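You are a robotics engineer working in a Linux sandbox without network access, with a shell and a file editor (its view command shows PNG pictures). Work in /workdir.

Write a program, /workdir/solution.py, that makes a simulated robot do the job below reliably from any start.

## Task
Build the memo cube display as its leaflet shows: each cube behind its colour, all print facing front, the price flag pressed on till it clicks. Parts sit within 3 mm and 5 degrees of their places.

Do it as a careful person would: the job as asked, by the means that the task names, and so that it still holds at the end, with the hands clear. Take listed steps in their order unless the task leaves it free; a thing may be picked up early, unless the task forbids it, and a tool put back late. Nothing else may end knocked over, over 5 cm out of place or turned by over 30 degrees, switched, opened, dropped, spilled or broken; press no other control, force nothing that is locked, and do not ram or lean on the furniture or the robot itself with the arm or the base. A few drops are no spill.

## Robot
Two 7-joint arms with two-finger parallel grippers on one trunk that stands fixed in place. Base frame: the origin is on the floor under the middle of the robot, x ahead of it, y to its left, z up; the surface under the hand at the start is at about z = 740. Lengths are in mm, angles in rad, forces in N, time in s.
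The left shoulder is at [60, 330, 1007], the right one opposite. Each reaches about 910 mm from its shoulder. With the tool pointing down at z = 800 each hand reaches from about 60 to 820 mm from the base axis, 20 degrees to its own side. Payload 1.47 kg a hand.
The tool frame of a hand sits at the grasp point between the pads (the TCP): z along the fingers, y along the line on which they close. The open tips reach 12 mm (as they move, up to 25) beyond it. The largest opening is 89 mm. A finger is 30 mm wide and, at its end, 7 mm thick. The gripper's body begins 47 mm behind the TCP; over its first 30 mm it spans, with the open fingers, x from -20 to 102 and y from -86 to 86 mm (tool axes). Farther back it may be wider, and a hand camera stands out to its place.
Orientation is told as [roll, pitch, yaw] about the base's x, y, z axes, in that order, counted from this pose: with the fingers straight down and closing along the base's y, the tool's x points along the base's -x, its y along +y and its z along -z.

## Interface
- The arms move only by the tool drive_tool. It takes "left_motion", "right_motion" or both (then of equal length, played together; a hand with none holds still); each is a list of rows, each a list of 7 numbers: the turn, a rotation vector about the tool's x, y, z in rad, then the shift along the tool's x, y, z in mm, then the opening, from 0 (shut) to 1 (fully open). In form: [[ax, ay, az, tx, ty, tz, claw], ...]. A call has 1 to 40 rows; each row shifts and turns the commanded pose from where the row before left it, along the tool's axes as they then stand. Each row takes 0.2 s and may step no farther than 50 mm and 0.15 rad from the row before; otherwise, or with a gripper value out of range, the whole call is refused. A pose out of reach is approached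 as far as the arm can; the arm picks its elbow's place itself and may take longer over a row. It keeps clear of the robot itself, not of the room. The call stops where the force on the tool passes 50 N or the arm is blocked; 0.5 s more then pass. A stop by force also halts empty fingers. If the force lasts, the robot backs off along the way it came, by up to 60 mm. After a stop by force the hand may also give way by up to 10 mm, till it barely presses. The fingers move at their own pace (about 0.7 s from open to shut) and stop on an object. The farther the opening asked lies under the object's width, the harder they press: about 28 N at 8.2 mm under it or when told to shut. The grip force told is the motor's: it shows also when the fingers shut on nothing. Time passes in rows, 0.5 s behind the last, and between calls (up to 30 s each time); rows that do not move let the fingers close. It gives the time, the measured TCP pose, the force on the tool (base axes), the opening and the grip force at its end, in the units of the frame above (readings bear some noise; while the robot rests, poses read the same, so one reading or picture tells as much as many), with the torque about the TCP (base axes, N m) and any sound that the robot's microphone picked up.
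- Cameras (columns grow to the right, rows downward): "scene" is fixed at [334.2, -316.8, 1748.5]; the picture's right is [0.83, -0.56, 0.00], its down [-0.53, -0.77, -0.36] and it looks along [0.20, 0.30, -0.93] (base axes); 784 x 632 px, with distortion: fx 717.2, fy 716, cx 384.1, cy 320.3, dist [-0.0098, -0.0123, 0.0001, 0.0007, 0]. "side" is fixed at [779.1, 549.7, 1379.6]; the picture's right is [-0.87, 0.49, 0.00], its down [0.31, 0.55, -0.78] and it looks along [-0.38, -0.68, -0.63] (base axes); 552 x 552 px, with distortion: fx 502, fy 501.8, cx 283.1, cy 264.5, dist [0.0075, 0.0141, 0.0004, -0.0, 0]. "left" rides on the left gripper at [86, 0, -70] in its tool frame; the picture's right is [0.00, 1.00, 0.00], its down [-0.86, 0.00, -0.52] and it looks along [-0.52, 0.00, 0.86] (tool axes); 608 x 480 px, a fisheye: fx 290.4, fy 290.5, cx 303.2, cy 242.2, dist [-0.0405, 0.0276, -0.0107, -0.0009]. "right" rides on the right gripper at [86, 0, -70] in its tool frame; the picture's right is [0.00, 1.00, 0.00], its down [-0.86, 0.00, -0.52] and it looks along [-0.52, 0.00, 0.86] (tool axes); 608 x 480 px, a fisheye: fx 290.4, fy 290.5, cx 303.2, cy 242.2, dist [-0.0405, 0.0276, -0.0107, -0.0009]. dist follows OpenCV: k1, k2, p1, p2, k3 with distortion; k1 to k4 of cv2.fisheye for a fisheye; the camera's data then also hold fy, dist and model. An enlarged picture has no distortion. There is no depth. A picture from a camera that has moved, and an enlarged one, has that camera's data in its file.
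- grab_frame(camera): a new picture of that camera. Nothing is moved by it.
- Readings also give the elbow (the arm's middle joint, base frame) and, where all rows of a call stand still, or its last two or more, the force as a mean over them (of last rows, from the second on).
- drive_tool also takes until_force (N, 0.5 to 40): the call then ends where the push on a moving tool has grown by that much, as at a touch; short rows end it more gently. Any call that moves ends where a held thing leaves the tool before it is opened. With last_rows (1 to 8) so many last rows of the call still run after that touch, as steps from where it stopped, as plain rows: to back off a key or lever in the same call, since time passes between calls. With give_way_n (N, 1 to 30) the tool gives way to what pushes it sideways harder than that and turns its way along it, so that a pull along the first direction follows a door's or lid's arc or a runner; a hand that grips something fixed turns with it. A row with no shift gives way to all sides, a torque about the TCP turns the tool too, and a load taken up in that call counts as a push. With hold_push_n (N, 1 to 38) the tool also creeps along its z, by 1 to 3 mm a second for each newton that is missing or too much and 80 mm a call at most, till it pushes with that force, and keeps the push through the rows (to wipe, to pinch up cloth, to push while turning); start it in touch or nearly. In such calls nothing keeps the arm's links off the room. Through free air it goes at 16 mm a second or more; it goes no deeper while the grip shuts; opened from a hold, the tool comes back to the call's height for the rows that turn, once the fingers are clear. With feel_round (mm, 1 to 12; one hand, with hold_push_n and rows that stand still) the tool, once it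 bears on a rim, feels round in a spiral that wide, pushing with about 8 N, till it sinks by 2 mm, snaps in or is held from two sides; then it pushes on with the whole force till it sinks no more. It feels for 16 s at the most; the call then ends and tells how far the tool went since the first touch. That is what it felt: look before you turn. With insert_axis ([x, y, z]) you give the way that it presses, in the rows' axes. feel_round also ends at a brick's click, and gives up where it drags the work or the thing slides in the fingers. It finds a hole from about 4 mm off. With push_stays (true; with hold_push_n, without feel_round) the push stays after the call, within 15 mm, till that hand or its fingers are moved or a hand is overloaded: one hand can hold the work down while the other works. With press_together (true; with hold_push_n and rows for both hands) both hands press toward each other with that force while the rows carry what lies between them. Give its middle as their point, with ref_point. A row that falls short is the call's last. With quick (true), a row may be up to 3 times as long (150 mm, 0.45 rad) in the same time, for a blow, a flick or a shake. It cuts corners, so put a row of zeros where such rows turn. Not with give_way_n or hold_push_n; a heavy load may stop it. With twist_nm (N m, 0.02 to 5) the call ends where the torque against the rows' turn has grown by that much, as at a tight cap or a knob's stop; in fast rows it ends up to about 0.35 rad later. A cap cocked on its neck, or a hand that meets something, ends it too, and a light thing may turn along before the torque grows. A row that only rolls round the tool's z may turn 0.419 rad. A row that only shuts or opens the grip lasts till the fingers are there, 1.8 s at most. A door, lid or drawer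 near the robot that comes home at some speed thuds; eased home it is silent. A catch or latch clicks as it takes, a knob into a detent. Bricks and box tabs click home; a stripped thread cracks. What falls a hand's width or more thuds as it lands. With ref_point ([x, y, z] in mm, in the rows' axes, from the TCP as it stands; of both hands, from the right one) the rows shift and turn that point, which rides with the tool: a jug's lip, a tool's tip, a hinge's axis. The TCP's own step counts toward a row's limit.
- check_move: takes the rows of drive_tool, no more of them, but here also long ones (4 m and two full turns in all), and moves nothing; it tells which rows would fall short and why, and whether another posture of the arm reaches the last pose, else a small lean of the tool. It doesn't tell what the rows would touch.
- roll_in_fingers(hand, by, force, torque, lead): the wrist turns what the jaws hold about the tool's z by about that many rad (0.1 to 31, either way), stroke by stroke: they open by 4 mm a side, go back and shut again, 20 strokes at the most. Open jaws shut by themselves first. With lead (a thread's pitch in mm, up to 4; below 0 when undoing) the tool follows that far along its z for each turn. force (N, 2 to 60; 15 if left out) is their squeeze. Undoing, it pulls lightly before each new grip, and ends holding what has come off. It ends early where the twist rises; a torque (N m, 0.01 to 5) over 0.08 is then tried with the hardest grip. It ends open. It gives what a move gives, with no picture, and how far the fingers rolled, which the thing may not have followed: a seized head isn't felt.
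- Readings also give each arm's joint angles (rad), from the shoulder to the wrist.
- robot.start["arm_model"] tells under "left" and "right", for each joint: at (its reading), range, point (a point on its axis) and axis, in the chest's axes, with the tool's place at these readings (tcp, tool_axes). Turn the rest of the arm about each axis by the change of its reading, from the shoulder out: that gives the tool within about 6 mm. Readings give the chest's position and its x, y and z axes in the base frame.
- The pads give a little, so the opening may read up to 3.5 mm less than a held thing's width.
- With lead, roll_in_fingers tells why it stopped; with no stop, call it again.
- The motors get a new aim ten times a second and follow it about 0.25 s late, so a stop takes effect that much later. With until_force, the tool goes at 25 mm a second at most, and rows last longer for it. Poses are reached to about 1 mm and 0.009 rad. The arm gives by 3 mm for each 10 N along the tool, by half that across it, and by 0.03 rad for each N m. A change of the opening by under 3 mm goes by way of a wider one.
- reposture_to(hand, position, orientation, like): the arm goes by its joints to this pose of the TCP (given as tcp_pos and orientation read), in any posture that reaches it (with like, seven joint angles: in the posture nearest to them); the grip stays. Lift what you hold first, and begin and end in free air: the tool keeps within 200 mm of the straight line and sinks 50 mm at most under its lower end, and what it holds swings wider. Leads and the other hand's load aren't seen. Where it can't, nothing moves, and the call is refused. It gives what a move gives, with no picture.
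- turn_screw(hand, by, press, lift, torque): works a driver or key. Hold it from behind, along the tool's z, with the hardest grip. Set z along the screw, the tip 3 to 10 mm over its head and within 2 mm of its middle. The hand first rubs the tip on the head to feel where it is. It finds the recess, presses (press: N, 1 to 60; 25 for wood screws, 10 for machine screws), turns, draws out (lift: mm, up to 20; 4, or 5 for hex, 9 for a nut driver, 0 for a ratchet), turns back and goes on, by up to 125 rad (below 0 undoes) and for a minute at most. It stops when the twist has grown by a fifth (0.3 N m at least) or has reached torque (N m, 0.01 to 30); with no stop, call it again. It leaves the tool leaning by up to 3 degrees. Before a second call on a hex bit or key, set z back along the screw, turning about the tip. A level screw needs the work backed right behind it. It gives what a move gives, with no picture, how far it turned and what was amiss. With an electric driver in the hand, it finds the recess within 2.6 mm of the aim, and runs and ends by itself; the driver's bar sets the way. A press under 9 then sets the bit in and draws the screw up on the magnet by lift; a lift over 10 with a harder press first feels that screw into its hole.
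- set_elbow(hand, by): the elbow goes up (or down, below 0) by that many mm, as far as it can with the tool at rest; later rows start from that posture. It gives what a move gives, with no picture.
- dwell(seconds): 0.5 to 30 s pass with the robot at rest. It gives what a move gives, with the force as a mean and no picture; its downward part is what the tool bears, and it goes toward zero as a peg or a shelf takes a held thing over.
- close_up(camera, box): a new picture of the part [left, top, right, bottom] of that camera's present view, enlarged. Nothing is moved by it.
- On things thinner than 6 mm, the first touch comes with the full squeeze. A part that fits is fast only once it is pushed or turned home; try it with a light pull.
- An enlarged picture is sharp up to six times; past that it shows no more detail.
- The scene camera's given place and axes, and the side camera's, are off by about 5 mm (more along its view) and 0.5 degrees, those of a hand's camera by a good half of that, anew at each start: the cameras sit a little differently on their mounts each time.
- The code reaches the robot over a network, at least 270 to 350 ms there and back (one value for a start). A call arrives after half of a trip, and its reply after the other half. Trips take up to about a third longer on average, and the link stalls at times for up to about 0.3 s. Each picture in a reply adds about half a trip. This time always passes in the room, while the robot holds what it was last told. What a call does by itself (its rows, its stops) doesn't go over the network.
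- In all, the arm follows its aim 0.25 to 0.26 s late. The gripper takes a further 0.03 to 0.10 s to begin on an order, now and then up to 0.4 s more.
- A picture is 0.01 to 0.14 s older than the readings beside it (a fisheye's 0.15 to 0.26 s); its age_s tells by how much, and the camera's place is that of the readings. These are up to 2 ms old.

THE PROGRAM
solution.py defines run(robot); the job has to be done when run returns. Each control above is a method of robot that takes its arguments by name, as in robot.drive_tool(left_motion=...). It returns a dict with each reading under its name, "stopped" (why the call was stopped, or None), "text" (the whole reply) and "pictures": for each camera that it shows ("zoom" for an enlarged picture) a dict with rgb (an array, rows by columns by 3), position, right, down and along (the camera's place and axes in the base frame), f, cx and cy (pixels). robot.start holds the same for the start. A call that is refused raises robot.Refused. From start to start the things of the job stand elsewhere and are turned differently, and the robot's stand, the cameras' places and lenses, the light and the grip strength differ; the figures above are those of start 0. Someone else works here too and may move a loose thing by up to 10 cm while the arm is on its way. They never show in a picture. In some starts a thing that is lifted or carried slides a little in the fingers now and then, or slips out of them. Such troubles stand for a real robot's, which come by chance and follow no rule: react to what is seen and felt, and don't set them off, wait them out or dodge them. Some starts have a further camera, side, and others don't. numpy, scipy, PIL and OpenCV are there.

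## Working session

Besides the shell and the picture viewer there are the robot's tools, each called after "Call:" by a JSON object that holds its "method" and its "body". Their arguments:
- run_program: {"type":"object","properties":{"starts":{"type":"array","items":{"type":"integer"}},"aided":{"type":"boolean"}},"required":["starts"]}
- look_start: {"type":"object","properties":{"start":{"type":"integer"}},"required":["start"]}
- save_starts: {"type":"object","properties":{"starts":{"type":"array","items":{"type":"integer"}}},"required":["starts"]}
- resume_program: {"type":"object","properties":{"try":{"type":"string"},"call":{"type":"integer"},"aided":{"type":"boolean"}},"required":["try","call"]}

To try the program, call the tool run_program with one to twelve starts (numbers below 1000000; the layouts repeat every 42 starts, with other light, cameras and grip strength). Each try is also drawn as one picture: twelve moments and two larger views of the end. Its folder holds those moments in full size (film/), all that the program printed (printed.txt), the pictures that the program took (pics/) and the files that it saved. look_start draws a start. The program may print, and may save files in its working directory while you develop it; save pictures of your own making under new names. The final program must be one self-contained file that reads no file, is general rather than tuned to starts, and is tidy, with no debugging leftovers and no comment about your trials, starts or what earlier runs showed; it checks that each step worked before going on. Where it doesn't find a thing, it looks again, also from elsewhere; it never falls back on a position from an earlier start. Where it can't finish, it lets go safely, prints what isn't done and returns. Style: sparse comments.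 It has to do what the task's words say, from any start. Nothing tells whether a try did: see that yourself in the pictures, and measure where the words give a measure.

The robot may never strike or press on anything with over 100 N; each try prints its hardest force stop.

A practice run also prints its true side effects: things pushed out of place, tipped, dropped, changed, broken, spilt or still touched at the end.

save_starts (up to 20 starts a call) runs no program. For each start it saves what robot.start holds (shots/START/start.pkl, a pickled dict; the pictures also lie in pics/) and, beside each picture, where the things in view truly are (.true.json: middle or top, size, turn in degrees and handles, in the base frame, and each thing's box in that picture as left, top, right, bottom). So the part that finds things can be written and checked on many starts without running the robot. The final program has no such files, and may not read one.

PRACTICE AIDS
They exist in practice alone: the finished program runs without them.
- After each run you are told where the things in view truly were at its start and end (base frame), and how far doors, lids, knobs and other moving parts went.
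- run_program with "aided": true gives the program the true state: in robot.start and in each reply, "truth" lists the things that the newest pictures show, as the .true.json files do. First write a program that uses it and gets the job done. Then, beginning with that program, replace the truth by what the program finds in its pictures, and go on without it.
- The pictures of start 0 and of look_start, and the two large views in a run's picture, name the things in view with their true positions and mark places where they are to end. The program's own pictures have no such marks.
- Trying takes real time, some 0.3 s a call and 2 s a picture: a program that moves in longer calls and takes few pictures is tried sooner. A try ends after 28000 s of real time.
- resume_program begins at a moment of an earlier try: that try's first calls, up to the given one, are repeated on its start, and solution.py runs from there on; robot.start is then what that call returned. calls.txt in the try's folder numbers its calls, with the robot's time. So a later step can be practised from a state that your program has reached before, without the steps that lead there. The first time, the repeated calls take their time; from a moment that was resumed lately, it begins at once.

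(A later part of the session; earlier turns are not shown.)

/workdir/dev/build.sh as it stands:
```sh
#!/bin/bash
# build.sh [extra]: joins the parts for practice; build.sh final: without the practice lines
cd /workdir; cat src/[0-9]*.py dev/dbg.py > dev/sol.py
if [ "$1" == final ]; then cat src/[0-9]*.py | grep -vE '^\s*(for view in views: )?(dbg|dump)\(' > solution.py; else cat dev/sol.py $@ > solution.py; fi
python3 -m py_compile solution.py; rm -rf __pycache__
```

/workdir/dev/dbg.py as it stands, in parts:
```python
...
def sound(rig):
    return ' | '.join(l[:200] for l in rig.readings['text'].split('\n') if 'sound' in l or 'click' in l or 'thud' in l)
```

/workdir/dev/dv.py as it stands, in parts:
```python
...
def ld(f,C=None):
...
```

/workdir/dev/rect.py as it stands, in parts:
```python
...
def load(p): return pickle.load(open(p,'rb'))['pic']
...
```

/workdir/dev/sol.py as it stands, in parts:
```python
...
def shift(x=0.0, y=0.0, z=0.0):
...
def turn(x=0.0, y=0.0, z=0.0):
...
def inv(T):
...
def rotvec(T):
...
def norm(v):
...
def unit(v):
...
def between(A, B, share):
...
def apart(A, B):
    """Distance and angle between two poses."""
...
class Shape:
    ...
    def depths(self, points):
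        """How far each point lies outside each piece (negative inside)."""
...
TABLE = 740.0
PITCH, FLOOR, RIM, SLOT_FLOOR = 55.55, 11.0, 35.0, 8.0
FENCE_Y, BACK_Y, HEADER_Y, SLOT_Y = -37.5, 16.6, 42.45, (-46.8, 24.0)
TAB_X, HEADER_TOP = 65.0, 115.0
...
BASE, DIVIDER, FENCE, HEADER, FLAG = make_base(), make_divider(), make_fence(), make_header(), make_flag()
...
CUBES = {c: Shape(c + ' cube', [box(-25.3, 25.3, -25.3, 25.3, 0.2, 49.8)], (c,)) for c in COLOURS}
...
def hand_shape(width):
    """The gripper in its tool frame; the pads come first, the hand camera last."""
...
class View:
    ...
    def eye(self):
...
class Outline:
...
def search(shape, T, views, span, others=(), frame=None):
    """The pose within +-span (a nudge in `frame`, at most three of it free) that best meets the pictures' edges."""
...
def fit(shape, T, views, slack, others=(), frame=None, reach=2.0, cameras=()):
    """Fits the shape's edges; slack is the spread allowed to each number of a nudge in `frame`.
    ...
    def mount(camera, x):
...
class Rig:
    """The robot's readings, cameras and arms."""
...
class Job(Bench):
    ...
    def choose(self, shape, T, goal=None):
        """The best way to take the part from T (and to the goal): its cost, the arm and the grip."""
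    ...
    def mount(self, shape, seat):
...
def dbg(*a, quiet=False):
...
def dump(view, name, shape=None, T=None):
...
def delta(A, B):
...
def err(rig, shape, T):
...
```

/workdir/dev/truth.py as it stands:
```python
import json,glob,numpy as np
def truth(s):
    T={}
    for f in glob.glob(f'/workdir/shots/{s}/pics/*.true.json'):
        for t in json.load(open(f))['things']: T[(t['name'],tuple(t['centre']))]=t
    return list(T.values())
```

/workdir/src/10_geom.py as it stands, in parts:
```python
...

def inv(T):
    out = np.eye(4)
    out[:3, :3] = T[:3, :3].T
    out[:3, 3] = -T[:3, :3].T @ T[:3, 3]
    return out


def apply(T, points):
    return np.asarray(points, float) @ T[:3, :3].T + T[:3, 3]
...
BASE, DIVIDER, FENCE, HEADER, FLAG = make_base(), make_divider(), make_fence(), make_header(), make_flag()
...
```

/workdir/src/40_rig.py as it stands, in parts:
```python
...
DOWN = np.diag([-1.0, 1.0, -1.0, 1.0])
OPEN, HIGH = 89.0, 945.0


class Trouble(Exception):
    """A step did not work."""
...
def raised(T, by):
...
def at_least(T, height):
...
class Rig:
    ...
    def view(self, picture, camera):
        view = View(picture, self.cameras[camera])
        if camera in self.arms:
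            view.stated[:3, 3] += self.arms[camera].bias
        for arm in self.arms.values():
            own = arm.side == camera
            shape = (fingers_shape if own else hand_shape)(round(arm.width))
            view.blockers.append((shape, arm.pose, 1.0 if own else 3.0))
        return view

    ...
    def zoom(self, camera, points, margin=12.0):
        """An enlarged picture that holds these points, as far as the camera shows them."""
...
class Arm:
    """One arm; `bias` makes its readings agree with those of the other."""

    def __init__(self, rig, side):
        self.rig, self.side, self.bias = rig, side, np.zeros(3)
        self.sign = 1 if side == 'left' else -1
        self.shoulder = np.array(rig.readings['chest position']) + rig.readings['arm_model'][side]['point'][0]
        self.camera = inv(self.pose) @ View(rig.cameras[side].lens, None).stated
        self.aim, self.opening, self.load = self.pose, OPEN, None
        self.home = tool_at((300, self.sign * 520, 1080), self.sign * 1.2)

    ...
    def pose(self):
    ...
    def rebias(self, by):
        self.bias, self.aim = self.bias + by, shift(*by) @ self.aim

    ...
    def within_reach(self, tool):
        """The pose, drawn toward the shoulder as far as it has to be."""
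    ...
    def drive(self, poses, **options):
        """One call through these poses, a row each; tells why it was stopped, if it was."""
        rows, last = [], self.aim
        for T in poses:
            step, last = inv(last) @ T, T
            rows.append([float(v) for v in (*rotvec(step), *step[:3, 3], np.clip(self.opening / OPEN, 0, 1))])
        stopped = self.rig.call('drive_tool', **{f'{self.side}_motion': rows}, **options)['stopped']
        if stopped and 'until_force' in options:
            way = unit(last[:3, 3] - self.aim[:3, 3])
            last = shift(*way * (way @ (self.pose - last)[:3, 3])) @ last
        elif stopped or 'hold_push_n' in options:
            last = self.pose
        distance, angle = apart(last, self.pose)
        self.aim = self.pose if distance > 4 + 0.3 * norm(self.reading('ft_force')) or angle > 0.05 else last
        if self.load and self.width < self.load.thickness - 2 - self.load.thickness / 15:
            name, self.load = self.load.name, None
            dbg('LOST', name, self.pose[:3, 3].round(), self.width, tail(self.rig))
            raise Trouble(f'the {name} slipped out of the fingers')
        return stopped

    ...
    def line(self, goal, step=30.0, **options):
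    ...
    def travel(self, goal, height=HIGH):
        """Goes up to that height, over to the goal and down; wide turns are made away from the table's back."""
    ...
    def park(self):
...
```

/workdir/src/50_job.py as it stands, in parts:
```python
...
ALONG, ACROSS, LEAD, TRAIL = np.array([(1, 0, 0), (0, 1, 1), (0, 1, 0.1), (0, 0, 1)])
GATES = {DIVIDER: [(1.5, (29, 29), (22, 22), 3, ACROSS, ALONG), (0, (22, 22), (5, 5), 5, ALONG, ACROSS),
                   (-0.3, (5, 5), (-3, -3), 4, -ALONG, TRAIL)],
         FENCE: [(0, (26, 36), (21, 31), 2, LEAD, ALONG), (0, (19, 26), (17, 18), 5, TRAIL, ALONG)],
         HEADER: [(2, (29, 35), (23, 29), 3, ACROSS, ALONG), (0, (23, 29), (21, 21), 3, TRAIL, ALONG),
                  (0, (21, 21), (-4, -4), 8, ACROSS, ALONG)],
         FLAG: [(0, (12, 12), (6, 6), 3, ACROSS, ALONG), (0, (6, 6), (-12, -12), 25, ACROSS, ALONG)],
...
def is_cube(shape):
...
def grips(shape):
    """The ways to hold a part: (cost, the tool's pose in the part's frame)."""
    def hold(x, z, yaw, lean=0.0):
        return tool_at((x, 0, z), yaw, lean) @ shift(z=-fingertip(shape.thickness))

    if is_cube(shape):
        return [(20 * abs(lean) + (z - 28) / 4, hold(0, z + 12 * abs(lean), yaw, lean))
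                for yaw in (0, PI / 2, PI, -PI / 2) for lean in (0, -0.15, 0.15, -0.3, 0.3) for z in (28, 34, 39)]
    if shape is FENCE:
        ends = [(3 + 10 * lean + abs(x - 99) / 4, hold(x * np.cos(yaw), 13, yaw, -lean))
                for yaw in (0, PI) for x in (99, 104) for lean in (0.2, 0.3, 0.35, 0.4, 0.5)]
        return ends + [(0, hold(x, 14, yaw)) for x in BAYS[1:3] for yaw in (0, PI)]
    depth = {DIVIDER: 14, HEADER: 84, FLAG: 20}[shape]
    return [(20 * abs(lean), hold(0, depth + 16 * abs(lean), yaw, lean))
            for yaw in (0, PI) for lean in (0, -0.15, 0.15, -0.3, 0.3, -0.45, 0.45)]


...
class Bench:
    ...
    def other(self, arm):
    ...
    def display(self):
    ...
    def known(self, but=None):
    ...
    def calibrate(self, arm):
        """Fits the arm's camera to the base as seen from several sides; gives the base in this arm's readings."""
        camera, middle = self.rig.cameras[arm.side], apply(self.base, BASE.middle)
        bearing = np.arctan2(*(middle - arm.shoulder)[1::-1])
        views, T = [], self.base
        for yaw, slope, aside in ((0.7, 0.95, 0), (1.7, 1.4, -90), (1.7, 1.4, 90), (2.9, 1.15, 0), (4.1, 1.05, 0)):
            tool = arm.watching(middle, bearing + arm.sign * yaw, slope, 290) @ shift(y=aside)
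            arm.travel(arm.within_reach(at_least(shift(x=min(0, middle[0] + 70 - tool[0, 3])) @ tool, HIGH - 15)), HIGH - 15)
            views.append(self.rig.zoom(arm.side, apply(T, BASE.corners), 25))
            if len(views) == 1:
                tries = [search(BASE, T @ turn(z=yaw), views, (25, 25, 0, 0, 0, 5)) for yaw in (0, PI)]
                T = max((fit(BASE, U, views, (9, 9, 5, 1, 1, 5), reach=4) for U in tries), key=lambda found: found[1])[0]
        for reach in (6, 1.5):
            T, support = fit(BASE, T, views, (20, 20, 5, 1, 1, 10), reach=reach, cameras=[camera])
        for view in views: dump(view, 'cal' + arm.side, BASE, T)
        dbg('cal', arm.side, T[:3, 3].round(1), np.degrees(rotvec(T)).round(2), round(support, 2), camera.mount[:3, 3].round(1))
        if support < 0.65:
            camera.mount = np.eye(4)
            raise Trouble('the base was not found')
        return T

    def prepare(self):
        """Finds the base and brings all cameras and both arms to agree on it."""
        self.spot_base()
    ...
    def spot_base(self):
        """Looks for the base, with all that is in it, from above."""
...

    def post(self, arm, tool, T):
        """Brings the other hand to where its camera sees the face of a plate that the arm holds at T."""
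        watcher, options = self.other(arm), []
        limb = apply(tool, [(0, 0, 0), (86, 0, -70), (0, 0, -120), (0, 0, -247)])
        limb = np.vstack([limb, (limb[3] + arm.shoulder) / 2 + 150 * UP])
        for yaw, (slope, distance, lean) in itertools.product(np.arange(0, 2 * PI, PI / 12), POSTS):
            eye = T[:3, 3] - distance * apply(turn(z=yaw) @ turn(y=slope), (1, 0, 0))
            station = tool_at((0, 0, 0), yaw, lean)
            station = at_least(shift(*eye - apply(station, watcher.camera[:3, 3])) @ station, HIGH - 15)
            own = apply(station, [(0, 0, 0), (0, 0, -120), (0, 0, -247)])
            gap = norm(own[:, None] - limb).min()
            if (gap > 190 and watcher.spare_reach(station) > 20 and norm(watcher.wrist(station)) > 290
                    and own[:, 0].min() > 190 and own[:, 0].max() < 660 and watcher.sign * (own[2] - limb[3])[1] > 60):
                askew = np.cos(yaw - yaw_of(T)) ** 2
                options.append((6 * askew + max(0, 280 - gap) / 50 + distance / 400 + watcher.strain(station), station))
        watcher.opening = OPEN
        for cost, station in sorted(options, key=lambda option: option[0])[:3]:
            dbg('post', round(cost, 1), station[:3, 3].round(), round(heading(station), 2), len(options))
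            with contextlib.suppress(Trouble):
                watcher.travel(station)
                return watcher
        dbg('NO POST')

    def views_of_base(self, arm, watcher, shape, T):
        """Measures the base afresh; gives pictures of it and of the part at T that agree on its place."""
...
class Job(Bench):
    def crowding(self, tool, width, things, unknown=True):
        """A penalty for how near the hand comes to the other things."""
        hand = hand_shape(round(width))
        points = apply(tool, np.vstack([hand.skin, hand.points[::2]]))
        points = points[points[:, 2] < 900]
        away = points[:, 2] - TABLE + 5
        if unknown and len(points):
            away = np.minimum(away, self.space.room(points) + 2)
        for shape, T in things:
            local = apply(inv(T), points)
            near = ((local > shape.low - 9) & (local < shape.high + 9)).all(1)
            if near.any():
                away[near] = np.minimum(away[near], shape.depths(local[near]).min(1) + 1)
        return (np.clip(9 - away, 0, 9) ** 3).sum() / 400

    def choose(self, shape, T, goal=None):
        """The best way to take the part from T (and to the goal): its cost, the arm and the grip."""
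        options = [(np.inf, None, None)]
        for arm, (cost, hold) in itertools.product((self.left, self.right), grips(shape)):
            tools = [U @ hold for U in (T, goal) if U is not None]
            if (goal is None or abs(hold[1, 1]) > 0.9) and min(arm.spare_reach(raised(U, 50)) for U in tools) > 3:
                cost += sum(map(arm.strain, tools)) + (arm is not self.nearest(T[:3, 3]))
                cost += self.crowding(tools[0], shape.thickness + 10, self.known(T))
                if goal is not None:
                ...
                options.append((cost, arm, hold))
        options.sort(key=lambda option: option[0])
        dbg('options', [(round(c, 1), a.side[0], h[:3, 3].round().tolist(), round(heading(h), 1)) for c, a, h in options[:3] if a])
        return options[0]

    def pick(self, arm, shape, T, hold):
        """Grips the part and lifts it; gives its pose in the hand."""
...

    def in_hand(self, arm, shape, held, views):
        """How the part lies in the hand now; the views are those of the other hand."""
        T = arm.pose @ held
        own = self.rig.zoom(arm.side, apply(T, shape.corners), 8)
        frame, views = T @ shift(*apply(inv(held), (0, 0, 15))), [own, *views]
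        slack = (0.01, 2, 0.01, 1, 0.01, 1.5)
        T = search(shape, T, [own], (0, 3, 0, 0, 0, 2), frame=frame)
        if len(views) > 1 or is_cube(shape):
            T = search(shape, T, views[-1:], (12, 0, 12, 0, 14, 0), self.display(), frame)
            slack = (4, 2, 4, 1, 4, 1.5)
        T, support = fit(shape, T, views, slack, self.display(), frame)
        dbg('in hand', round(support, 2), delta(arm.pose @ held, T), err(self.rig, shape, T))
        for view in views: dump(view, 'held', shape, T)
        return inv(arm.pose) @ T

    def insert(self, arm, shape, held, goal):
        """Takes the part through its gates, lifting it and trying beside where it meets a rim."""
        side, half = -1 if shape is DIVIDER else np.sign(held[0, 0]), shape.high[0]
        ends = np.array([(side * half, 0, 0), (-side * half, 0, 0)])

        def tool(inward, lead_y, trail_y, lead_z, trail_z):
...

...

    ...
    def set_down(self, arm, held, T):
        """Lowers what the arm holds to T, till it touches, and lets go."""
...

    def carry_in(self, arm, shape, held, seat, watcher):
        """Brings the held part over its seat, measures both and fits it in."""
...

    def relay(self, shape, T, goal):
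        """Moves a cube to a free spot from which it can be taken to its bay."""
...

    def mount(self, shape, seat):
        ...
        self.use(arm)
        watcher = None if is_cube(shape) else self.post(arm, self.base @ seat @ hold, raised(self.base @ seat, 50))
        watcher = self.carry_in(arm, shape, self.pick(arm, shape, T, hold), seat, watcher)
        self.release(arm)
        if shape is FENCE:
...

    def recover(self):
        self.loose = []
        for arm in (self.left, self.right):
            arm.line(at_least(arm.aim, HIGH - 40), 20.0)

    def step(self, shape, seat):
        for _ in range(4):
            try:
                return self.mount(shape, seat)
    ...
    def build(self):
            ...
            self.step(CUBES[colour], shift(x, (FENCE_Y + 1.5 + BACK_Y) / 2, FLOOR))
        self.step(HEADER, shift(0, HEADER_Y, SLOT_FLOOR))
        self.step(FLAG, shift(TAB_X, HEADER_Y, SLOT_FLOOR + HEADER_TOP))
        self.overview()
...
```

View /workdir/out/a.png

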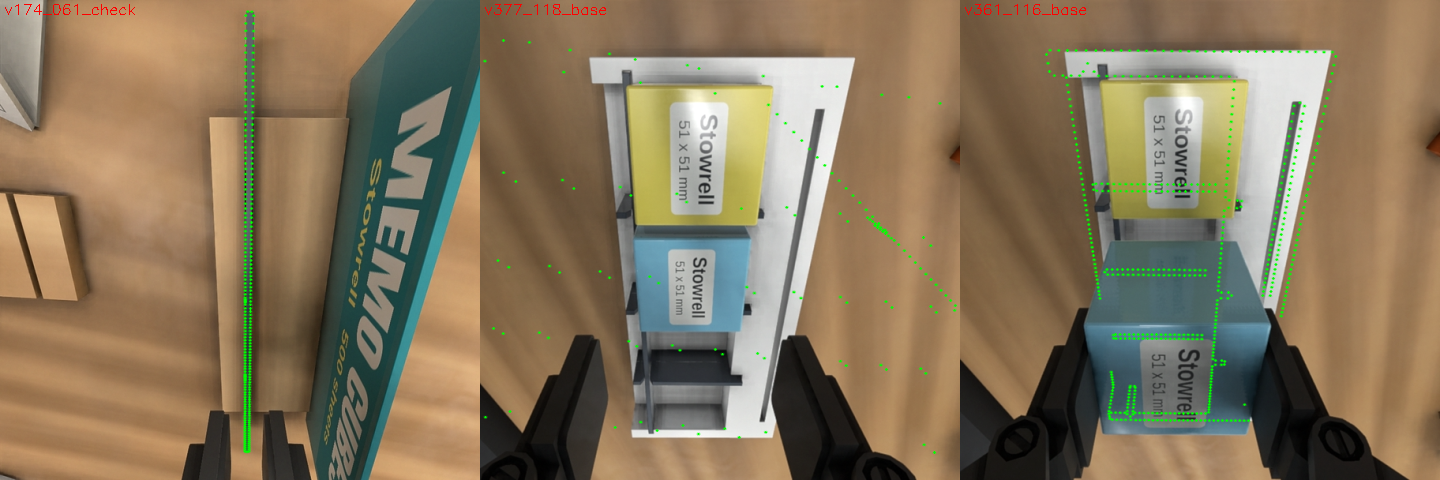

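```bash
cd /workdir && f(){ sed -E 's/ (True|False) \[.*/ \1/; s/(options \[\([^]]*\], \([^)]*\)).*/\1/; s/\(([0-9]+\.[0-9]{2})[0-9]+\)/\1/g'; }; awk -F'[][]' '($2>=160 && $2<=181) || ($2>=357 && $2<=378)' runs/015_start2/log.txt | grep -v -E "survey|patches|facing|neighb" | cut -c1-150 | f; cd dev; python3 - <<'E'
from dv import *
for f in sorted(glob.glob('../runs/015_start2/v3[67]*base.pkl')):
    d=pickle.load(open(f,'rb')); tool=[T for n,w,T,g in d['blockers'] if n=='fingers'][0]
    print(f[-18:],d['focal'],d['centre'],d['model'],d['rgb'].shape,(inv(tool)@d['stated'])[:3,3],np.degrees(rotvec(inv(tool)@d['stated'])),d['stated'][:3,2],d['mount'][:3,3])
E
cd ..; awk -F: '$1>=373 && $1<=378' runs/015_start2/calls.txt; ls runs/015_start2/pics | tail -3
```

```text
[160] base left 0.98 0.95 [-0.34 -0.12  0.18] [-0.01  0.01 -0.04]
[160] placed 0.82 [-0.77 -0.34  0.21] [-0.26  0.02  0.21] err [0.8, 0.9, 0.6] 0 tilt 0
[160] ==== fence 290
[161]   at l [ 300.  520. 1080.] -2.75 [-0.32 -0.61 -0.25  2.24 -0.14  1.51 -2.46]
[162]   at r [ 603. -183.  945.] 0.22 [-2.16 -0.46  2.28  1.68  0.37  1.18 -0.21]
[165]   elbow -77 [-2.31 -0.4   2.47  1.68  0.27  1.15 -0.14]
[166]   at r [ 641. -348.  945.] -0.32 [-2.61 -0.48  2.42  1.58  0.34  1.2  -0.48]
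[168] inspect fence 0.88 err [0.8, 1.2, 0.4] 0 tilt 0
[169] options [((48.0), 'r', [28.0, 0.0, 39.0], (-0.0)
[169] post 3.6 [589. -33. 974.] -2.88 36
[170]   at l [589. -33. 974.] 0.89 [ 0.18  0.74  0.74  1.12 -0.48  1.45  1.1 ]
[171] travel short right [ 637. -329.  870.] (6.71, 0.00) -0.29 [-2.58 -0.56  2.47  1.68  0.4   1.04 -0.47] None
[172]   elbow -72 [-2.7  -0.52  2.62  1.69  0.3   1.01 -0.41]
[173]   at r [ 637. -329.  870.] -0.28 [-2.58 -0.54  2.47  1.72  0.38  1.01 -0.48]
[174] check 0.8 [-0.24  0.12 -0.  ] [-0.02 -0.   -0.04]
[175]   settle [ -2.52   4.92 -18.43] [35.4 33.5  5.7]
[176]   settle [ -6.26   8.56 -19.73] [37.1 35.7 16.7]
[177]   settle [ -6.38   5.89 -19.92] [28.6 31.8 10.6]
[179] TROUBLE the hand met something on its way to the fence
[181] ==== fence 327
[357] check 0.93 [ 0.18  0.07 -0.12] [-0.04  0.08  0.01]
[358] grip 50.9 28.0 [0.8 0.  0.3] [ 0.54  1.03 -1.03] [-0.11  0.11 -0.23]
[360]   at l [400. -74. 859.] 2.04 [-1.42 -0.51  2.19  1.93  0.5   0.97  1.8 ]
[361] base left 0.62 0.13 [ 0.   -0.76 -0.09] [-0.06  0.09  0.1 ]
[362] in hand 0.99 [ 0.4  -0.09 -0.66] [-0.23 -0.1  -0.05] err [0.9, 0.4, 0.3] -0 tilt 0
[363]   settle [0.32 0.82 4.69] [ 2.1  4.6 -2.8]
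[364]   settle [0.02 0.33 1.69] [-1.4 -6.9 -2.9]
[365]   settle [ 0.51 -0.65  0.67] [-4.1  1.3  5.2]
[368]   peck (0, 0) [[-0.6, -1.1, 25.3], [-0.6, -0.3, 25.3]] False
[370]   peck (0, 0) [[0.5, -1.6, 23.7], [0.5, -0.7, 23.9]] True
[372]   peck (0.8, 0) [[0.7, 0.6, 20.6], [0.7, 1.3, 20.6]] False
[374]   peck (0, 0) [[0.8, 0.5, -0.5], [0.8, 1.2, -0.5]] True
[377] base left 0.07 0.02 [ 0.53 -1.16  0.01] [-0.    0.01  0.49]
[377] TROUBLE the base is not where it was
/v361_116_base.pkl [417.6 417.6] [260.1 332.2] None (608, 608, 3) [ 86.25  -0.16 -68.86] [-24.48 -24.48  87.57] [-0.15 -0.49 -0.86] [-2.29 -0.93  3.88]
/v377_118_base.pkl [439.8 439.8] [253.8 359.8] None (608, 608, 3) [ 86.6    0.18 -69.25] [-24.45 -24.48  87.46] [-0.15 -0.49 -0.86] [-2.29 -0.93  3.88]
373 643.8 s drive_tool
374 647.2 s drive_tool
375 648.4 s drive_tool
376 650.0 s drive_tool
377 650.3 s close_up
455_right.png
459_right.json
459_right.png
```

```bash
cd /workdir && cp solution.py /tmp/sol_keep.py && cat > solution.py <<'E'
import numpy as np
def run(robot):
    print(robot.start['text'][-700:])
    def go(rows, **k):
        r = robot.drive_tool(right_motion=rows, **k)
        print(np.round(r['right_tcp_pos'],1), np.round(r['right_orientation'],3), r['right_ft_force'], r['stopped'])
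        return r
    go([[0,0,0,0,0,0,0]])
    for i in range(4):
        go([[0,0,0,0,0,-8,0],[0,0,0,0,0,0,0]])
        go([[0,0,0,0,0,1,0]]*12, until_force=4)
    for t in robot.start.get('truth') or (): 
        if t['name'] in('header board','display base'): print(t)
E
```

```text
(no output)
```

Call:
{"method": "resume_program", "body": {"try": "015_start5", "call": 360, "aided": true}}

```text
start 5: the program ran to its end; ended at 648 s after 9 calls; force stops 0; side effects: cube header is still touched; picture: runs/016_start5/film.png
truly, at the start (base frame, mm): display base middle [405.0, -174.0, 757.0], turned -73.0 degrees; divider middle [666.0, -58.0, 762.0], turned -89.0 degrees; divider middle [667.0, -98.0, 762.0], turned -89.0 degrees; divider middle [667.0, -138.0, 762.0], turned -89.0 degrees; front fence middle [656.0, -365.0, 758.0], turned -174.0 degrees; header board middle [661.0, -410.0, 808.0], turned -174.0 degrees; memo cube middle [690.0, 133.0, 765.0], turned -113.0 degrees; memo cube middle [609.0, 28.0, 765.0], turned -101.0 degrees; memo cube middle [545.0, 166.0, 765.0], turned 35.0 degrees; memo cube middle [529.0, 3.0, 765.0], turned 23.0 degrees; price flag middle [572.0, -148.0, 772.0], turned 78.0 degrees; marker cap middle [505.0, 270.0, 756.0], turned -90.0 degrees; board holder middle [658.0, -388.0, 749.0], turned -174.0 degrees; nib holder middle [575.0, 270.0, 766.0], turned -90.0 degrees; marker cap middle [505.0, 330.0, 756.0], turned -90.0 degrees; ink cartridge middle [665.0, 285.0, 803.0], turned -90.0 degrees
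truly, at the end (base frame, mm): display base middle [405.0, -174.0, 757.0], turned -73.0 degrees; divider middle [378.0, -124.0, 764.0], turned -73.0 degrees; divider middle [394.0, -178.0, 764.0], turned -73.0 degrees; divider middle [410.0, -231.0, 764.0], turned -73.0 degrees; front fence middle [369.0, -185.0, 763.0], turned -73.0 degrees; header board middle [446.0, -161.0, 813.0], turned -73.0 degrees; memo cube middle [372.0, -97.0, 776.0], turned -74.0 degrees; memo cube middle [388.0, -149.0, 776.0], turned -73.0 degrees; memo cube middle [405.0, -205.0, 776.0], turned -73.0 degrees; memo cube middle [420.0, -257.0, 776.0], turned -73.0 degrees; price flag middle [572.0, -148.0, 772.0], turned 78.0 degrees; divider holder middle [667.0, -106.0, 748.0], turned -89.0 degrees; display leaflet middle [844.0, -99.0, 873.0], turned -92.0 degrees; board holder middle [659.0, -391.0, 749.0], turned -174.0 degrees; ink cartridge middle [665.0, 285.0, 803.0], turned -90.0 degrees; nib holder middle [575.0, 270.0, 766.0], turned -90.0 degrees
 1.141, -0.466, 1.422, 1.548]
left_elbow: [282.2, 269.7, 1199.0]
right_tcp_pos: [446.6, -161.8, 859.5]
right_orientation: [-0.007, 0.002, -1.276]
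right_ft_force: [-1.5, -0.2, 0.4]
right_ft_torque: [-0.01, 0.06, -0.05]
right_width: 3.1
right_grasp_force: 24.8
right_joint angles: [-1.983, -0.007, 2.393, 2.37, 0.01, 0.775, -1.464]
right_elbow: [108.8, -308.8, 1299.8]
right joints allow a turn about the tool's z of: [4.363, -1.571]
chest position: [0.0, 0.1, 1007.0]
chest axes: [[1.0, 0.0, 0.0001], [0.0, 1.0, 0.0], [-0.0001, 0.0, 1.0]]
stopped in row 12 (right hand): the force on the tool changed by as much as was asked; the commanded pose now lies on the row's line, as far along as the tool got
[ 446.6 -161.8  859.5] [-0.009  0.002 -1.276] [-1.4, 0.1, 0.2] None
[ 447.1 -161.6  866.6] [-0.01   0.002 -1.276] [-1.8, -0.4, -0.2] None
[ 446.6 -161.6  859.5] [-0.007  0.002 -1.276] [-1.5, -0.2, 0.8] stopped in row 11 (right hand): the force on the tool changed by as much as was asked; the commanded pose now lies on the row's line, as far along as the tool got
[ 446.4 -162.   868. ] [-0.007  0.002 -1.276] [-0.7, -0.2, -0.1] None
[ 446.1 -161.8  859.3] [-0.005  0.002 -1.276] [-0.1, 0.0, 0.6] stopped in row 10 (right hand): the force on the tool changed by as much as was asked; the commanded pose now lies on the row's line, as far along as the tool got
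[ 446.4 -161.7  867.9] [-0.007  0.002 -1.276] [-1.2, 0.7, -0.7] None
[ 446.4 -161.9  859.4] [-0.007  0.002 -1.276] [-1.7, -1.3, 0.2] stopped in row 11 (right hand): the force on the tool changed by as much as was asked; the commanded pose now lies on the row's line, as far along as the tool got
[ 446.9 -161.7  866.5] [-0.01   0.002 -1.278] [-1.3, -0.6, -1.3] None
[ 446.3 -161.8  859.5] [-0.007  0.002 -1.276] [0.9, -0.1, 0.4] stopped in row 10 (right hand): the force on the tool changed by as much as was asked; the commanded pose now lies on the row's line, as far along as the tool got
{'name': 'display base', 'centre': [405.0, -174.0, 757.0], 'size': [237.0, 105.0, 35.0], 'yaw': -73.0, 'tilt': 0, 'foot_top_z': [740.0, 775.0]}
{'name': 'header board', 'centre': [446.0, -161.0, 813.0], 'size': [200.0, 3.0, 125.0], 'yaw': -73.0, 'tilt': 1, 'foot_top_z': [751.0, 876.0]}
```

```bash
cd /workdir && python3 - <<'E'
p='src/10_geom.py'; s=open(p).read()
s=s.replace('''def inv(T):
    out = np.eye(4)
    out[:3, :3] = T[:3, :3].T
    out[:3, 3] = -T[:3, :3].T @ T[:3, 3]
    return out


''','')
s=s.replace("import numpy as np\n","import numpy as np\nfrom numpy.linalg import inv\n")
open(p,'w').write(s)
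E
dev/build.sh; cd dev; cat > t6.py <<'E'
from dv import *
for s in (0,5,7,9,22,36):
  for side in ('right','left'):
    fs=sorted(glob.glob(f'../runs/015_start{s}/v*cal{side}.pkl')); out=[]
    for mode in (0,1):
        V=[ld(f) for f in fs]; C=V[0].camera; T=pickle.load(open(fs[0],'rb'))['T']
        for v in V:
            v.camera=C
            if mode: v.stated[:3,3]=apply([U for sh,U,g in v.blockers if sh.name=='fingers'][0],(86.2,0,-70))
        for reach in (4,1.5): T,sup=fit(BASE,T,V,(20,20,5,1,1,10),reach=reach,cameras=[C])
        out.append(f'{sup:.2f} {C.mount[:3,3].round(1)}')
    print(s,side[0],*out)
E
python3 t6.py
```

```text
0 r 0.92 [ 0.5 -0.2  0.6] 0.90 [0.8 0.2 1. ]
0 l 0.88 [1.7 1.  0.2] 0.89 [1.4 1.9 0.5]
5 r 0.87 [0.4 0.4 1.1] 0.85 [0.7 0.4 1.1]
5 l 0.90 [ 0.1 -1.8 -6. ] 0.87 [ 0.5 -2.5 -5.1]
7 r 0.91 [ 2.9  2.2 -3.9] 0.88 [ 2.6  1.7 -3.5]
7 l 0.94 [0.  0.9 3.9] 0.91 [0.8 1.1 4.4]
9 r 0.87 [ 0.3  1.6 -0.1] 0.84 [-0.7  1.3  1.1]
9 l 0.81 [-0.9  2.  -0.6] 0.82 [ 0.1  1.9 -0.8]
22 r 0.91 [0.2 4.  4.2] 0.91 [0.3 3.9 4. ]
22 l 0.89 [ 0.8 -2.   4.5] 0.88 [ 0.3 -1.6  4.2]
36 r 0.91 [1.7 1.2 3.4] 0.90 [1.4 2.  2.9]
36 l 0.91 [-0.7  1.4 -2.2] 0.93 [-0.4  0.9 -1.7]
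```

```bash
cd /workdir && rm -rf src_old2 && cp -r src src_old2 && cat > dev/ed.py <<'E'
def edit(path, *pairs):
    p='/workdir/src/'+path; s=open(p).read()
    for a,b in zip(pairs[::2],pairs[1::2]):
        assert s.count(a)==1, (s.count(a), a)
        s=s.replace(a,b)
    open(p,'w').write(s)
def swap(path, first, last, new):
    """replaces from `first` up to (not including) `last`"""
    p='/workdir/src/'+path; s=open(p).read()
    assert s.count(first)==1, (s.count(first), first)
    i=s.index(first); j=s.index(last,i+1) if last else len(s)
    open(p,'w').write(s[:i]+new+s[j:])
E
cd dev && python3 - <<'E'
from ed import *
edit('40_rig.py',
"OPEN, HIGH = 89.0, 945.0\n","OPEN, HIGH, CAMERA_AT = 89.0, 945.0, (86.2, 0.0, -70.0)\n",
"view.stated[:3, 3] += self.arms[camera].bias","view.stated[:3, 3] += self.arms[camera].camera_bias",
'''    """One arm; `bias` makes its readings agree with those of the other."""''','''    """One arm; the biases make its readings, its camera's and those of the other arm agree."""''',
"self.rig, self.side, self.bias = rig, side, np.zeros(3)","self.rig, self.side, self.bias, self.camera_bias = rig, side, np.zeros(3), np.zeros(3)",
"        self.aim, self.opening, self.load = self.pose, OPEN, None\n","        self.camera[:3, 3] = CAMERA_AT\n        self.aim, self.opening, self.load = self.pose, OPEN, None\n",
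"self.bias, self.aim = self.bias + by, shift(*by) @ self.aim","self.bias, self.camera_bias, self.aim = self.bias + by, self.camera_bias + by, shift(*by) @ self.aim",
'''            way = unit(last[:3, 3] - self.aim[:3, 3])
            last = shift(*way * (way @ (self.pose - last)[:3, 3])) @ last
''','''            way = (last - self.aim)[:3, 3]
            last = between(self.aim, last, way @ (self.pose - self.aim)[:3, 3] / (way @ way))
''')
edit('50_job.py',
'''         HEADER: [(2, (29, 35), (23, 29), 3, ACROSS, ALONG), (0, (23, 29), (21, 21), 3, TRAIL, ALONG),
                  (0, (21, 21), (-4, -4), 8, ACROSS, ALONG)],''',
'''         HEADER: [(2, (26, 32), (20, 26), 2.5, ACROSS, ALONG), (0, (20, 26), (14, 20), 2.5, TRAIL, ALONG),
                  (0, (16, 16), (-4, -4), 8, ACROSS, ALONG)],''',
'''        ends = [(3 + 10 * lean + abs(x - 99) / 4, hold(x * np.cos(yaw), 13, yaw, -lean))
                for yaw in (0, PI) for x in (99, 104) for lean in (0.2, 0.3, 0.35, 0.4, 0.5)]
''','''        ends = [(5 - 2 * end + 10 * lean + abs(x - 99) / 4, hold(end * x * np.cos(yaw), 13, yaw, -end * lean))
                for yaw in (0, PI) for end in (1, -1) for x in (99, 104, 109) for lean in (0.1, 0.2, 0.3, 0.4, 0.5)]
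''',
"        views, T = [], self.base\n","        views, drifts, T = [], [], self.base\n",
"            if len(views) == 1:\n","            drifts.append(views[-1].stated[:3, 3] - apply(arm.pose, CAMERA_AT))\n            if len(views) == 1:\n",
'''            raise Trouble('the base was not found')
        return T

    def prepare''','''            raise Trouble('the base was not found')
        arm.camera_bias = arm.camera_bias - np.mean(drifts, axis=0)
        return shift(*-np.mean(drifts, axis=0)) @ T

    def prepare''',
"self.step(HEADER, shift(0, HEADER_Y, SLOT_FLOOR))","self.step(HEADER, shift(0, HEADER_Y, FLOOR))",
"shift(TAB_X, HEADER_Y, SLOT_FLOOR + HEADER_TOP)","shift(TAB_X, HEADER_Y, FLOOR + HEADER_TOP)",
"    def post(self, arm, tool, T):","    def post(self, arm, T):",
"limb = apply(tool, [(0, 0, 0), (86, 0, -70), (0, 0, -120), (0, 0, -247)])","limb = apply(arm.pose, [(0, 0, 0), CAMERA_AT, (0, 0, -120), (0, 0, -247)])",
"            gap = norm(own[:, None] - limb).min()\n","            gap = norm(np.linspace(own, apply(watcher.pose, spine), 8)[..., None, :] - limb).min()\n",
"own = apply(station, [(0, 0, 0), (0, 0, -120), (0, 0, -247)])","own = apply(station, spine)",
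"        watcher, options = self.other(arm), []\n","        watcher, options, spine = self.other(arm), [], [(0, 0, 0), (0, 0, -120), (0, 0, -247)]\n",
)
swap('50_job.py','    def in_hand(','    def insert(','''    def in_hand(self, arm, shape, held, views):
        """How the part lies in the hand now; the views are those of the other hand."""
        T, others = arm.pose @ held, self.display()
        frame, slack = T @ shift(*apply(inv(held), (0, 0, 15))), np.array([0.01, 0.01, 0.01, 0.01, 0.01, 0.01])
        if views or is_cube(shape):
            slack[::2] = 4
        if shape is not HEADER:
            slack[1::2] = 1, 0.5, 1
            views = [self.rig.zoom(arm.side, apply(T, shape.corners), 8), *views]
            T = search(shape, T, views[:1], (0, 1.4, 0, 0, 0, 0.7), frame=frame)
        if slack[0] > 1:
            T = search(shape, T, views[-1:], (12, 0, 12, 0, 14, 0), others, frame)
        T, support = fit(shape, T, views, slack, others, frame)
        dbg('in hand', round(support, 2), delta(arm.pose @ held, T), err(self.rig, shape, T))
        for view in views: dump(view, 'held', shape, T)
        return inv(arm.pose) @ T

''')
swap('50_job.py','    def carry_in(','    def relay(','''    def carry(self, arm, shape, held, goal):
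        """Takes the held part to the goal, just over what stands on the way; it is turned before it goes there."""
        start = arm.aim @ held
        way = np.linspace(start[:2, 3], goal[:2, 3], 12)
        tops = [corners[:, 2].max() for corners in (apply(T, other.corners) for other, T in self.known())
                if norm(np.vstack([corners, (corners + corners.mean(0)) / 2])[:, None, :2] - way).min() < shape.radius + 55]
        height = max([TABLE + 60, *tops]) + 15 - inv(held)[2, 3] * -1
        turned = pose(start[:3, 3]) @ shift(*-goal[:3, 3]) @ goal @ inv(held)
        arm.travel(arm.within_reach(goal @ inv(held)), height)

    def carry_in(self, arm, shape, held, seat):
        """Brings the held part over its seat, measures both and fits it in; gives the hand that watched."""
        above, watcher = seat @ shift(z=GATES[shape][0][1][0] + (40 if shape is FENCE else 24)), None
        for _ in range(3):
            try:
                self.carry(arm, shape, held, self.base @ above)
                watcher = watcher or (None if is_cube(shape) else self.post(arm, arm.pose @ held))
                try:
                    views = self.views_of_base(arm, watcher, shape, arm.pose @ held)
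                except Trouble:
                    watcher = None
                    self.spot_base()
                    raise
                held = self.in_hand(arm, shape, held, views[1:])
                goal = self.base @ seat
                if shape is FLAG:
                    board, others = self.display()[-1][1], self.display()[:-1] + [(FLAG, arm.pose @ held)]
                    U = search(HEADER, board, views, (2, 0, 0, 5, 0, 0), others)
                    U, support = fit(HEADER, U, views, (1, 0.5, 0.5, 4, 0.3, 0.5), others)
                    dbg('board', round(support, 2), delta(board, U))
                    for view in views: dump(view, 'board', HEADER, U)
                    goal = U @ inv(board) @ goal
                self.insert(arm, shape, held, goal)
                return watcher
            except Trouble as trouble:
                if not arm.load:
                    raise
                print(trouble)
                dbg('TROUBLE', trouble)
        self.set_down(arm, held, self.origin)
        raise Trouble(f'the {shape.name} was put back')

''')
edit('50_job.py',
'''        height = max([TABLE + 60, *tops]) + 15 - inv(held)[2, 3] * -1
        turned = pose(start[:3, 3]) @ shift(*-goal[:3, 3]) @ goal @ inv(held)
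        arm.travel(arm.within_reach(goal @ inv(held)), height)
''','''        height = max([TABLE + 60, *tops]) + 15 + inv(held)[2, 3]
        arm.travel(arm.within_reach(goal @ inv(held)), 0 if apart(start, goal)[0] < 70 else height)
''',
"just over what stands on the way; it is turned before it goes there.","just over what stands on the way.",
'''        watcher = None if is_cube(shape) else self.post(arm, self.base @ seat @ hold, raised(self.base @ seat, 50))
        watcher = self.carry_in(arm, shape, self.pick(arm, shape, T, hold), seat, watcher)
''','''        watcher = self.carry_in(arm, shape, self.pick(arm, shape, T, hold), seat)
''',
'''        for arm in (self.left, self.right):
            arm.line(at_least(arm.aim, HIGH - 40), 20.0)
''','''        for arm in (self.left, self.right):
            arm.line(at_least(arm.aim, HIGH - 40), 20.0)
        for arm in (self.left, self.right, self.left):
            with contextlib.suppress(Trouble):
                arm.park()
''')
E
grep -n "def travel" -A22 ../src/40_rig.py | head -30; cat s2.py; cat truth.py
```

```text
170:    def travel(self, goal, height=HIGH):
171-        """Goes up to that height, over to the goal and down; wide turns are made away from the table's back."""
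172-        for attempt in range(4):
173-            if self.aim[2, 3] > height - 80:
174-                self.raise_elbow()
175-            joint, spin = self.last_joint(goal)
176-            if attempt == 2 and abs(joint) > 2.6:
177-                spin -= self.sign * np.sign(joint) * 2 * PI
178-            stops = [at_least(T, height) for T in (self.aim, self.aim, goal, goal)]
179-            if abs(spin) > 0.6:
180-                stops[1:3] = [shift(x=min(0, 540 - T[0, 3])) @ T for T in stops[1:3]]
181-            poses, last = [], self.aim
182-            for i, T in enumerate([*map(self.within_reach, stops), goal]):
183-                if max(apart(last, T)) > 0.01 or i == 2:
184-                    poses += self.path(last, T, 45.0, spin if i == 2 else None)
185-                    last = T
186-            if self.follow(poses + [goal]):
187-                dbg('  at', self.side[0], goal[:3, 3].round(), round(joint, 2), self.reading('joint angles'), quiet=True)
188-                return
189-            dbg('travel short', self.side, goal[:3, 3].round(), apart(goal, self.pose), round(joint, 2), self.reading('joint angles'), self.rig.readings['stopped'])
190-        raise Trouble(f'the {self.side} hand did not get to {goal[:3, 3].round()}')
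191-
192-    def park(self):
from truth import truth
import numpy as np
for s in range(42):
    T=truth(s)
    def g(n): return [t for t in T if t['name']==n]
    f=lambda n:' '.join('(%4d,%4d,%4d)'%(*t['centre'][:2],t['yaw']) for t in g(n)[:1])
    print(s,'base',f('display base'),'dh',f('divider holder'),'bh',f('board holder'),'flag',f('price flag'),'cubes',' '.join('(%d,%d)'%tuple(t['centre'][:2]) for t in g('memo cube')))
import json,glob,numpy as np
def truth(s):
    T={}
    for f in glob.glob(f'/workdir/shots/{s}/pics/*.true.json'):
        for t in json.load(open(f))['things']: T[(t['name'],tuple(t['centre']))]=t
    return list(T.values())
```

```bash
cd /workdir/dev && python3 - <<'E'
from ed import *
edit('40_rig.py',"if self.aim[2, 3] > height - 80:","if self.aim[2, 3] > HIGH - 80:")
swap('50_job.py','    def carry(','    def carry_in(','''    def carry(self, arm, shape, held, goal):
        """Takes the held part to the goal, just over what stands on the way."""
        start, floor = arm.aim @ held, TABLE + 75
        stops = np.array([(min(T[0, 3], x), T[1, 3], floor) for T in (start, goal) for x in (540, np.inf)])
        way = np.linspace(stops[:, None], stops, 8).reshape(-1, 3)
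        for other, T in self.known():
            skin = apply(T, other.skin)
            if norm(skin[:, None, :2] - way[:, :2]).min() < shape.radius + 30:
                floor = max(floor, skin[:, 2].max() + 14)
        if self.space.room(way).min() < 30:
            floor = max(floor, TABLE + 140)
        dbg('carry', round(floor))
        arm.travel(arm.within_reach(goal @ inv(held)), 0 if apart(start, goal)[0] < 70 else floor + inv(held)[2, 3])

''')
E
./build.sh; cat > t7.py <<'E'
from dv import *
import sol
sol.dbg=lambda *a,**k:None
class R: pass
def job(s):
    r=R(); r.start=pickle.load(open(f'/workdir/shots/{s}/start.pkl','rb')); j=Job(Rig(r))
    def P(t,extra=0): return pose((*t['centre'][:2],t['foot_top_z'][0]),(0,0,np.radians(t['yaw']+extra)))
    T=truth(s); j.base=[P(t) for t in T if t['name']=='display base'][0]
    for t in T:
        sh={'divider':DIVIDER,'front fence':FENCE,'header board':HEADER,'price flag':FLAG,'memo cube':CUBES['pink']}.get(t['name'])
        if sh: j.loose.append((sh,P(t,-90*(sh is DIVIDER))))
    class S:
        def room(self,p): return np.full(len(p),50.)
    j.space=S(); return j
if __name__=='__main__':
  for s in range(42):
    j=job(s); out=[]
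    for x in (-PITCH,0,PITCH): j.placed.append((DIVIDER,pose((x, np.mean(SLOT_Y), SLOT_FLOOR), (0, 0, -PI / 2))))
    j.loose=[t for t in j.loose if t[0] is not DIVIDER]
    F=[T for sh,T in j.loose if sh is FENCE]; H=[T for sh,T in j.loose if sh is HEADER]
    if not F or not H: print(s,'-'); continue
    toward=np.sign(apply(inv(H[0]),F[0][:3,3])[1])
    j.loose=[(sh,T@turn(x=-toward*0.07) if sh is HEADER else T) for sh,T in j.loose]
    c,a,h=j.choose(FENCE,F[0],j.base@shift(0,FENCE_Y,FLOOR))
    print(s,f'{c:.0f}',a and a.side[0],h[0,3].round() if a else '',end=' | ')
E
python3 t7.py
```

```text
0 7 r 109.0 | 1 7 r -109.0 | 2 7 r 109.0 | 3 7 r -109.0 | 4 7 r 109.0 | 5 7 r 109.0 | 6 7 r 109.0 | 7 7 r 109.0 | 8 7 r 109.0 | 9 7 r 109.0 | 10 7 r 109.0 | 11 7 r 109.0 | 12 7 r 109.0 | 13 10 r 109.0 | 14 10 r 109.0 | 15 7 r 109.0 | 16 7 r 109.0 | 17 7 r 109.0 | 18 7 r 109.0 | 19 7 r 109.0 | 20 7 r 109.0 | 21 7 r 109.0 | 22 10 l 109.0 | 23 7 r 109.0 | 24 7 r 109.0 | 25 7 r 109.0 | 26 7 r 109.0 | 27 7 r 109.0 | 28 7 r 109.0 | 29 7 r 109.0 | 30 7 r 109.0 | 31 8 r 109.0 | 32 7 r 109.0 | 33 9 r 109.0 | 34 7 r 109.0 | 35 7 r 109.0 | 36 7 r 109.0 | 37 7 r 109.0 | 38 7 r 109.0 | 39 7 r 109.0 | 40 9 r 111.0 | 41 7 r -109.0 | 
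```

```bash
cd /workdir && grep -E "neighbour header|survey.*header|options" runs/015_start2/log.txt | sed -n '1,12p' | cut -c1-200; grep -h "neighbour" runs/015_start*/log.txt | awk '{n=$3; s=($4=="cube")?$5:$4; c[n]++; if(s<=0.5) l[n]=l[n]" "s} END{for(k in c) print k,c[k],l[k]}'
```

```text
[35] survey scene header 0.86 0.69 err [-2.0, 1.6, 1.0] -180 tilt 2
[49] options [((2.7), 'r', [0.0, 0.0, 39.0], (3.1)), ((3.0), 'r', [4.0, 0.0, 41.0], (-0.0)), ((5.6), 'r', [4.0, -0.0, 41.0], (3.1))]
[95] options [((1.9), 'r', [0.0, 0.0, 39.0], (3.1)), ((4.7), 'r', [4.0, -0.0, 41.0], (3.1)), ((4.9), 'r', [0.0, 0.0, 39.0], (-0.0))]
[132] options [((3.0), 'r', [4.0, 0.0, 41.0], (-0.0)), ((5.1), 'r', [0.0, 0.0, 39.0], (3.1)), ((6.0), 'r', [7.0, 0.0, 43.0], (-0.0))]
[168]   neighbour header 0.75 err [0.5, 1.4, 0.4] -180 tilt 2
[169] options [((48.0), 'r', [28.0, 0.0, 39.0], (-0.0)), ((50.9), 'r', [-28.0, 0.0, 39.0], (-0.0)), ((51.8), 'r', [28.0, 0.0, 39.0], (3.1))]
[190] survey scene header 0.76 0.72 err [0.5, 1.2, -0.0] -180 tilt 4
[199]   neighbour header 0.75 err [1.2, 1.5, -0.1] -180 tilt 4
[200] options [((95.7), 'r', [-28.0, 0.0, 39.0], (3.1)), ((96.7), 'r', [28.0, 0.0, 39.0], (3.1)), ((105.7), 'r', [-28.0, 0.0, 39.0], (-0.0))]
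[236] options [((38.8), 'l', [-7.0, 0.0, 64.0], (-0.0)), ((40.0), 'l', [-7.0, 0.0, 59.0], (-0.0)), ((42.3), 'l', [-7.0, 0.0, 64.0], (3.1))]
[236] options [((3.0), 'l', [-0.0, 3.0, 52.0], (-1.6)), ((4.5), 'l', [-0.0, 3.0, 58.0], (-1.6)), ((5.8), 'l', [-0.0, 3.0, 63.0], (-1.6))]
[261] options [((18.0), 'l', [-7.0, 0.0, 53.0], (-0.0)), ((19.0), 'r', [-7.0, 0.0, 53.0], (-0.0)), ((21.5), 'l', [-3.0, 0.0, 52.0], (-0.0))]
divider 35  0.47 0.47 0.5 0.47 0.42 0.5
fence 2 
flag 14  0.41 0.46 0.48
pink 11 
header 10 
green 2 
blue 7 
```

```bash
cd /workdir/dev && python3 - <<'E'
from ed import *
swap('50_job.py','    def crowding(','    def choose(','''    def crowding(self, tool, width, things, unknown=True):
        """A penalty for how near the hand comes to the other things."""
        hand = hand_shape(round(width))
        points = apply(tool, np.vstack([hand.skin, hand.points[::2]]))
        points = points[points[:, 2] < 900]
        away = points[:, 2] - TABLE + 5
        for shape, T in things:
            local = apply(inv(T), points)
            near = ((local > shape.low - 9) & (local < shape.high + 9)).all(1)
            if near.any():
                away[near] = np.minimum(away[near], shape.depths(local[near]).min(1) + 1)
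        doubt = np.clip(7 - self.space.room(points), 0, 9) if unknown and len(points) else 0
        return np.sum(np.clip(9 - away, 0, 9) ** 3 / 400 + 3 * (away < 0.5) + doubt ** 3 / 600)

''')
edit('50_job.py',
"        dbg('options', [","        if options[0][0] > 20 and options[0][1]: dbg('crowded', [(round(c), round(self.crowding(T @ h, shape.thickness + 10, self.known(T))), round(self.crowding(T @ h, shape.thickness + 10, self.known(T), False)), h[0, 3].round()) for c, a, h in options[:8] if a])\n        dbg('options', [")
edit('../dev/dbg.py',"if 'sound' in l or 'click' in l or 'thud' in l","if l.startswith('heard')")
E
./build.sh
```

```text
(no output)
```

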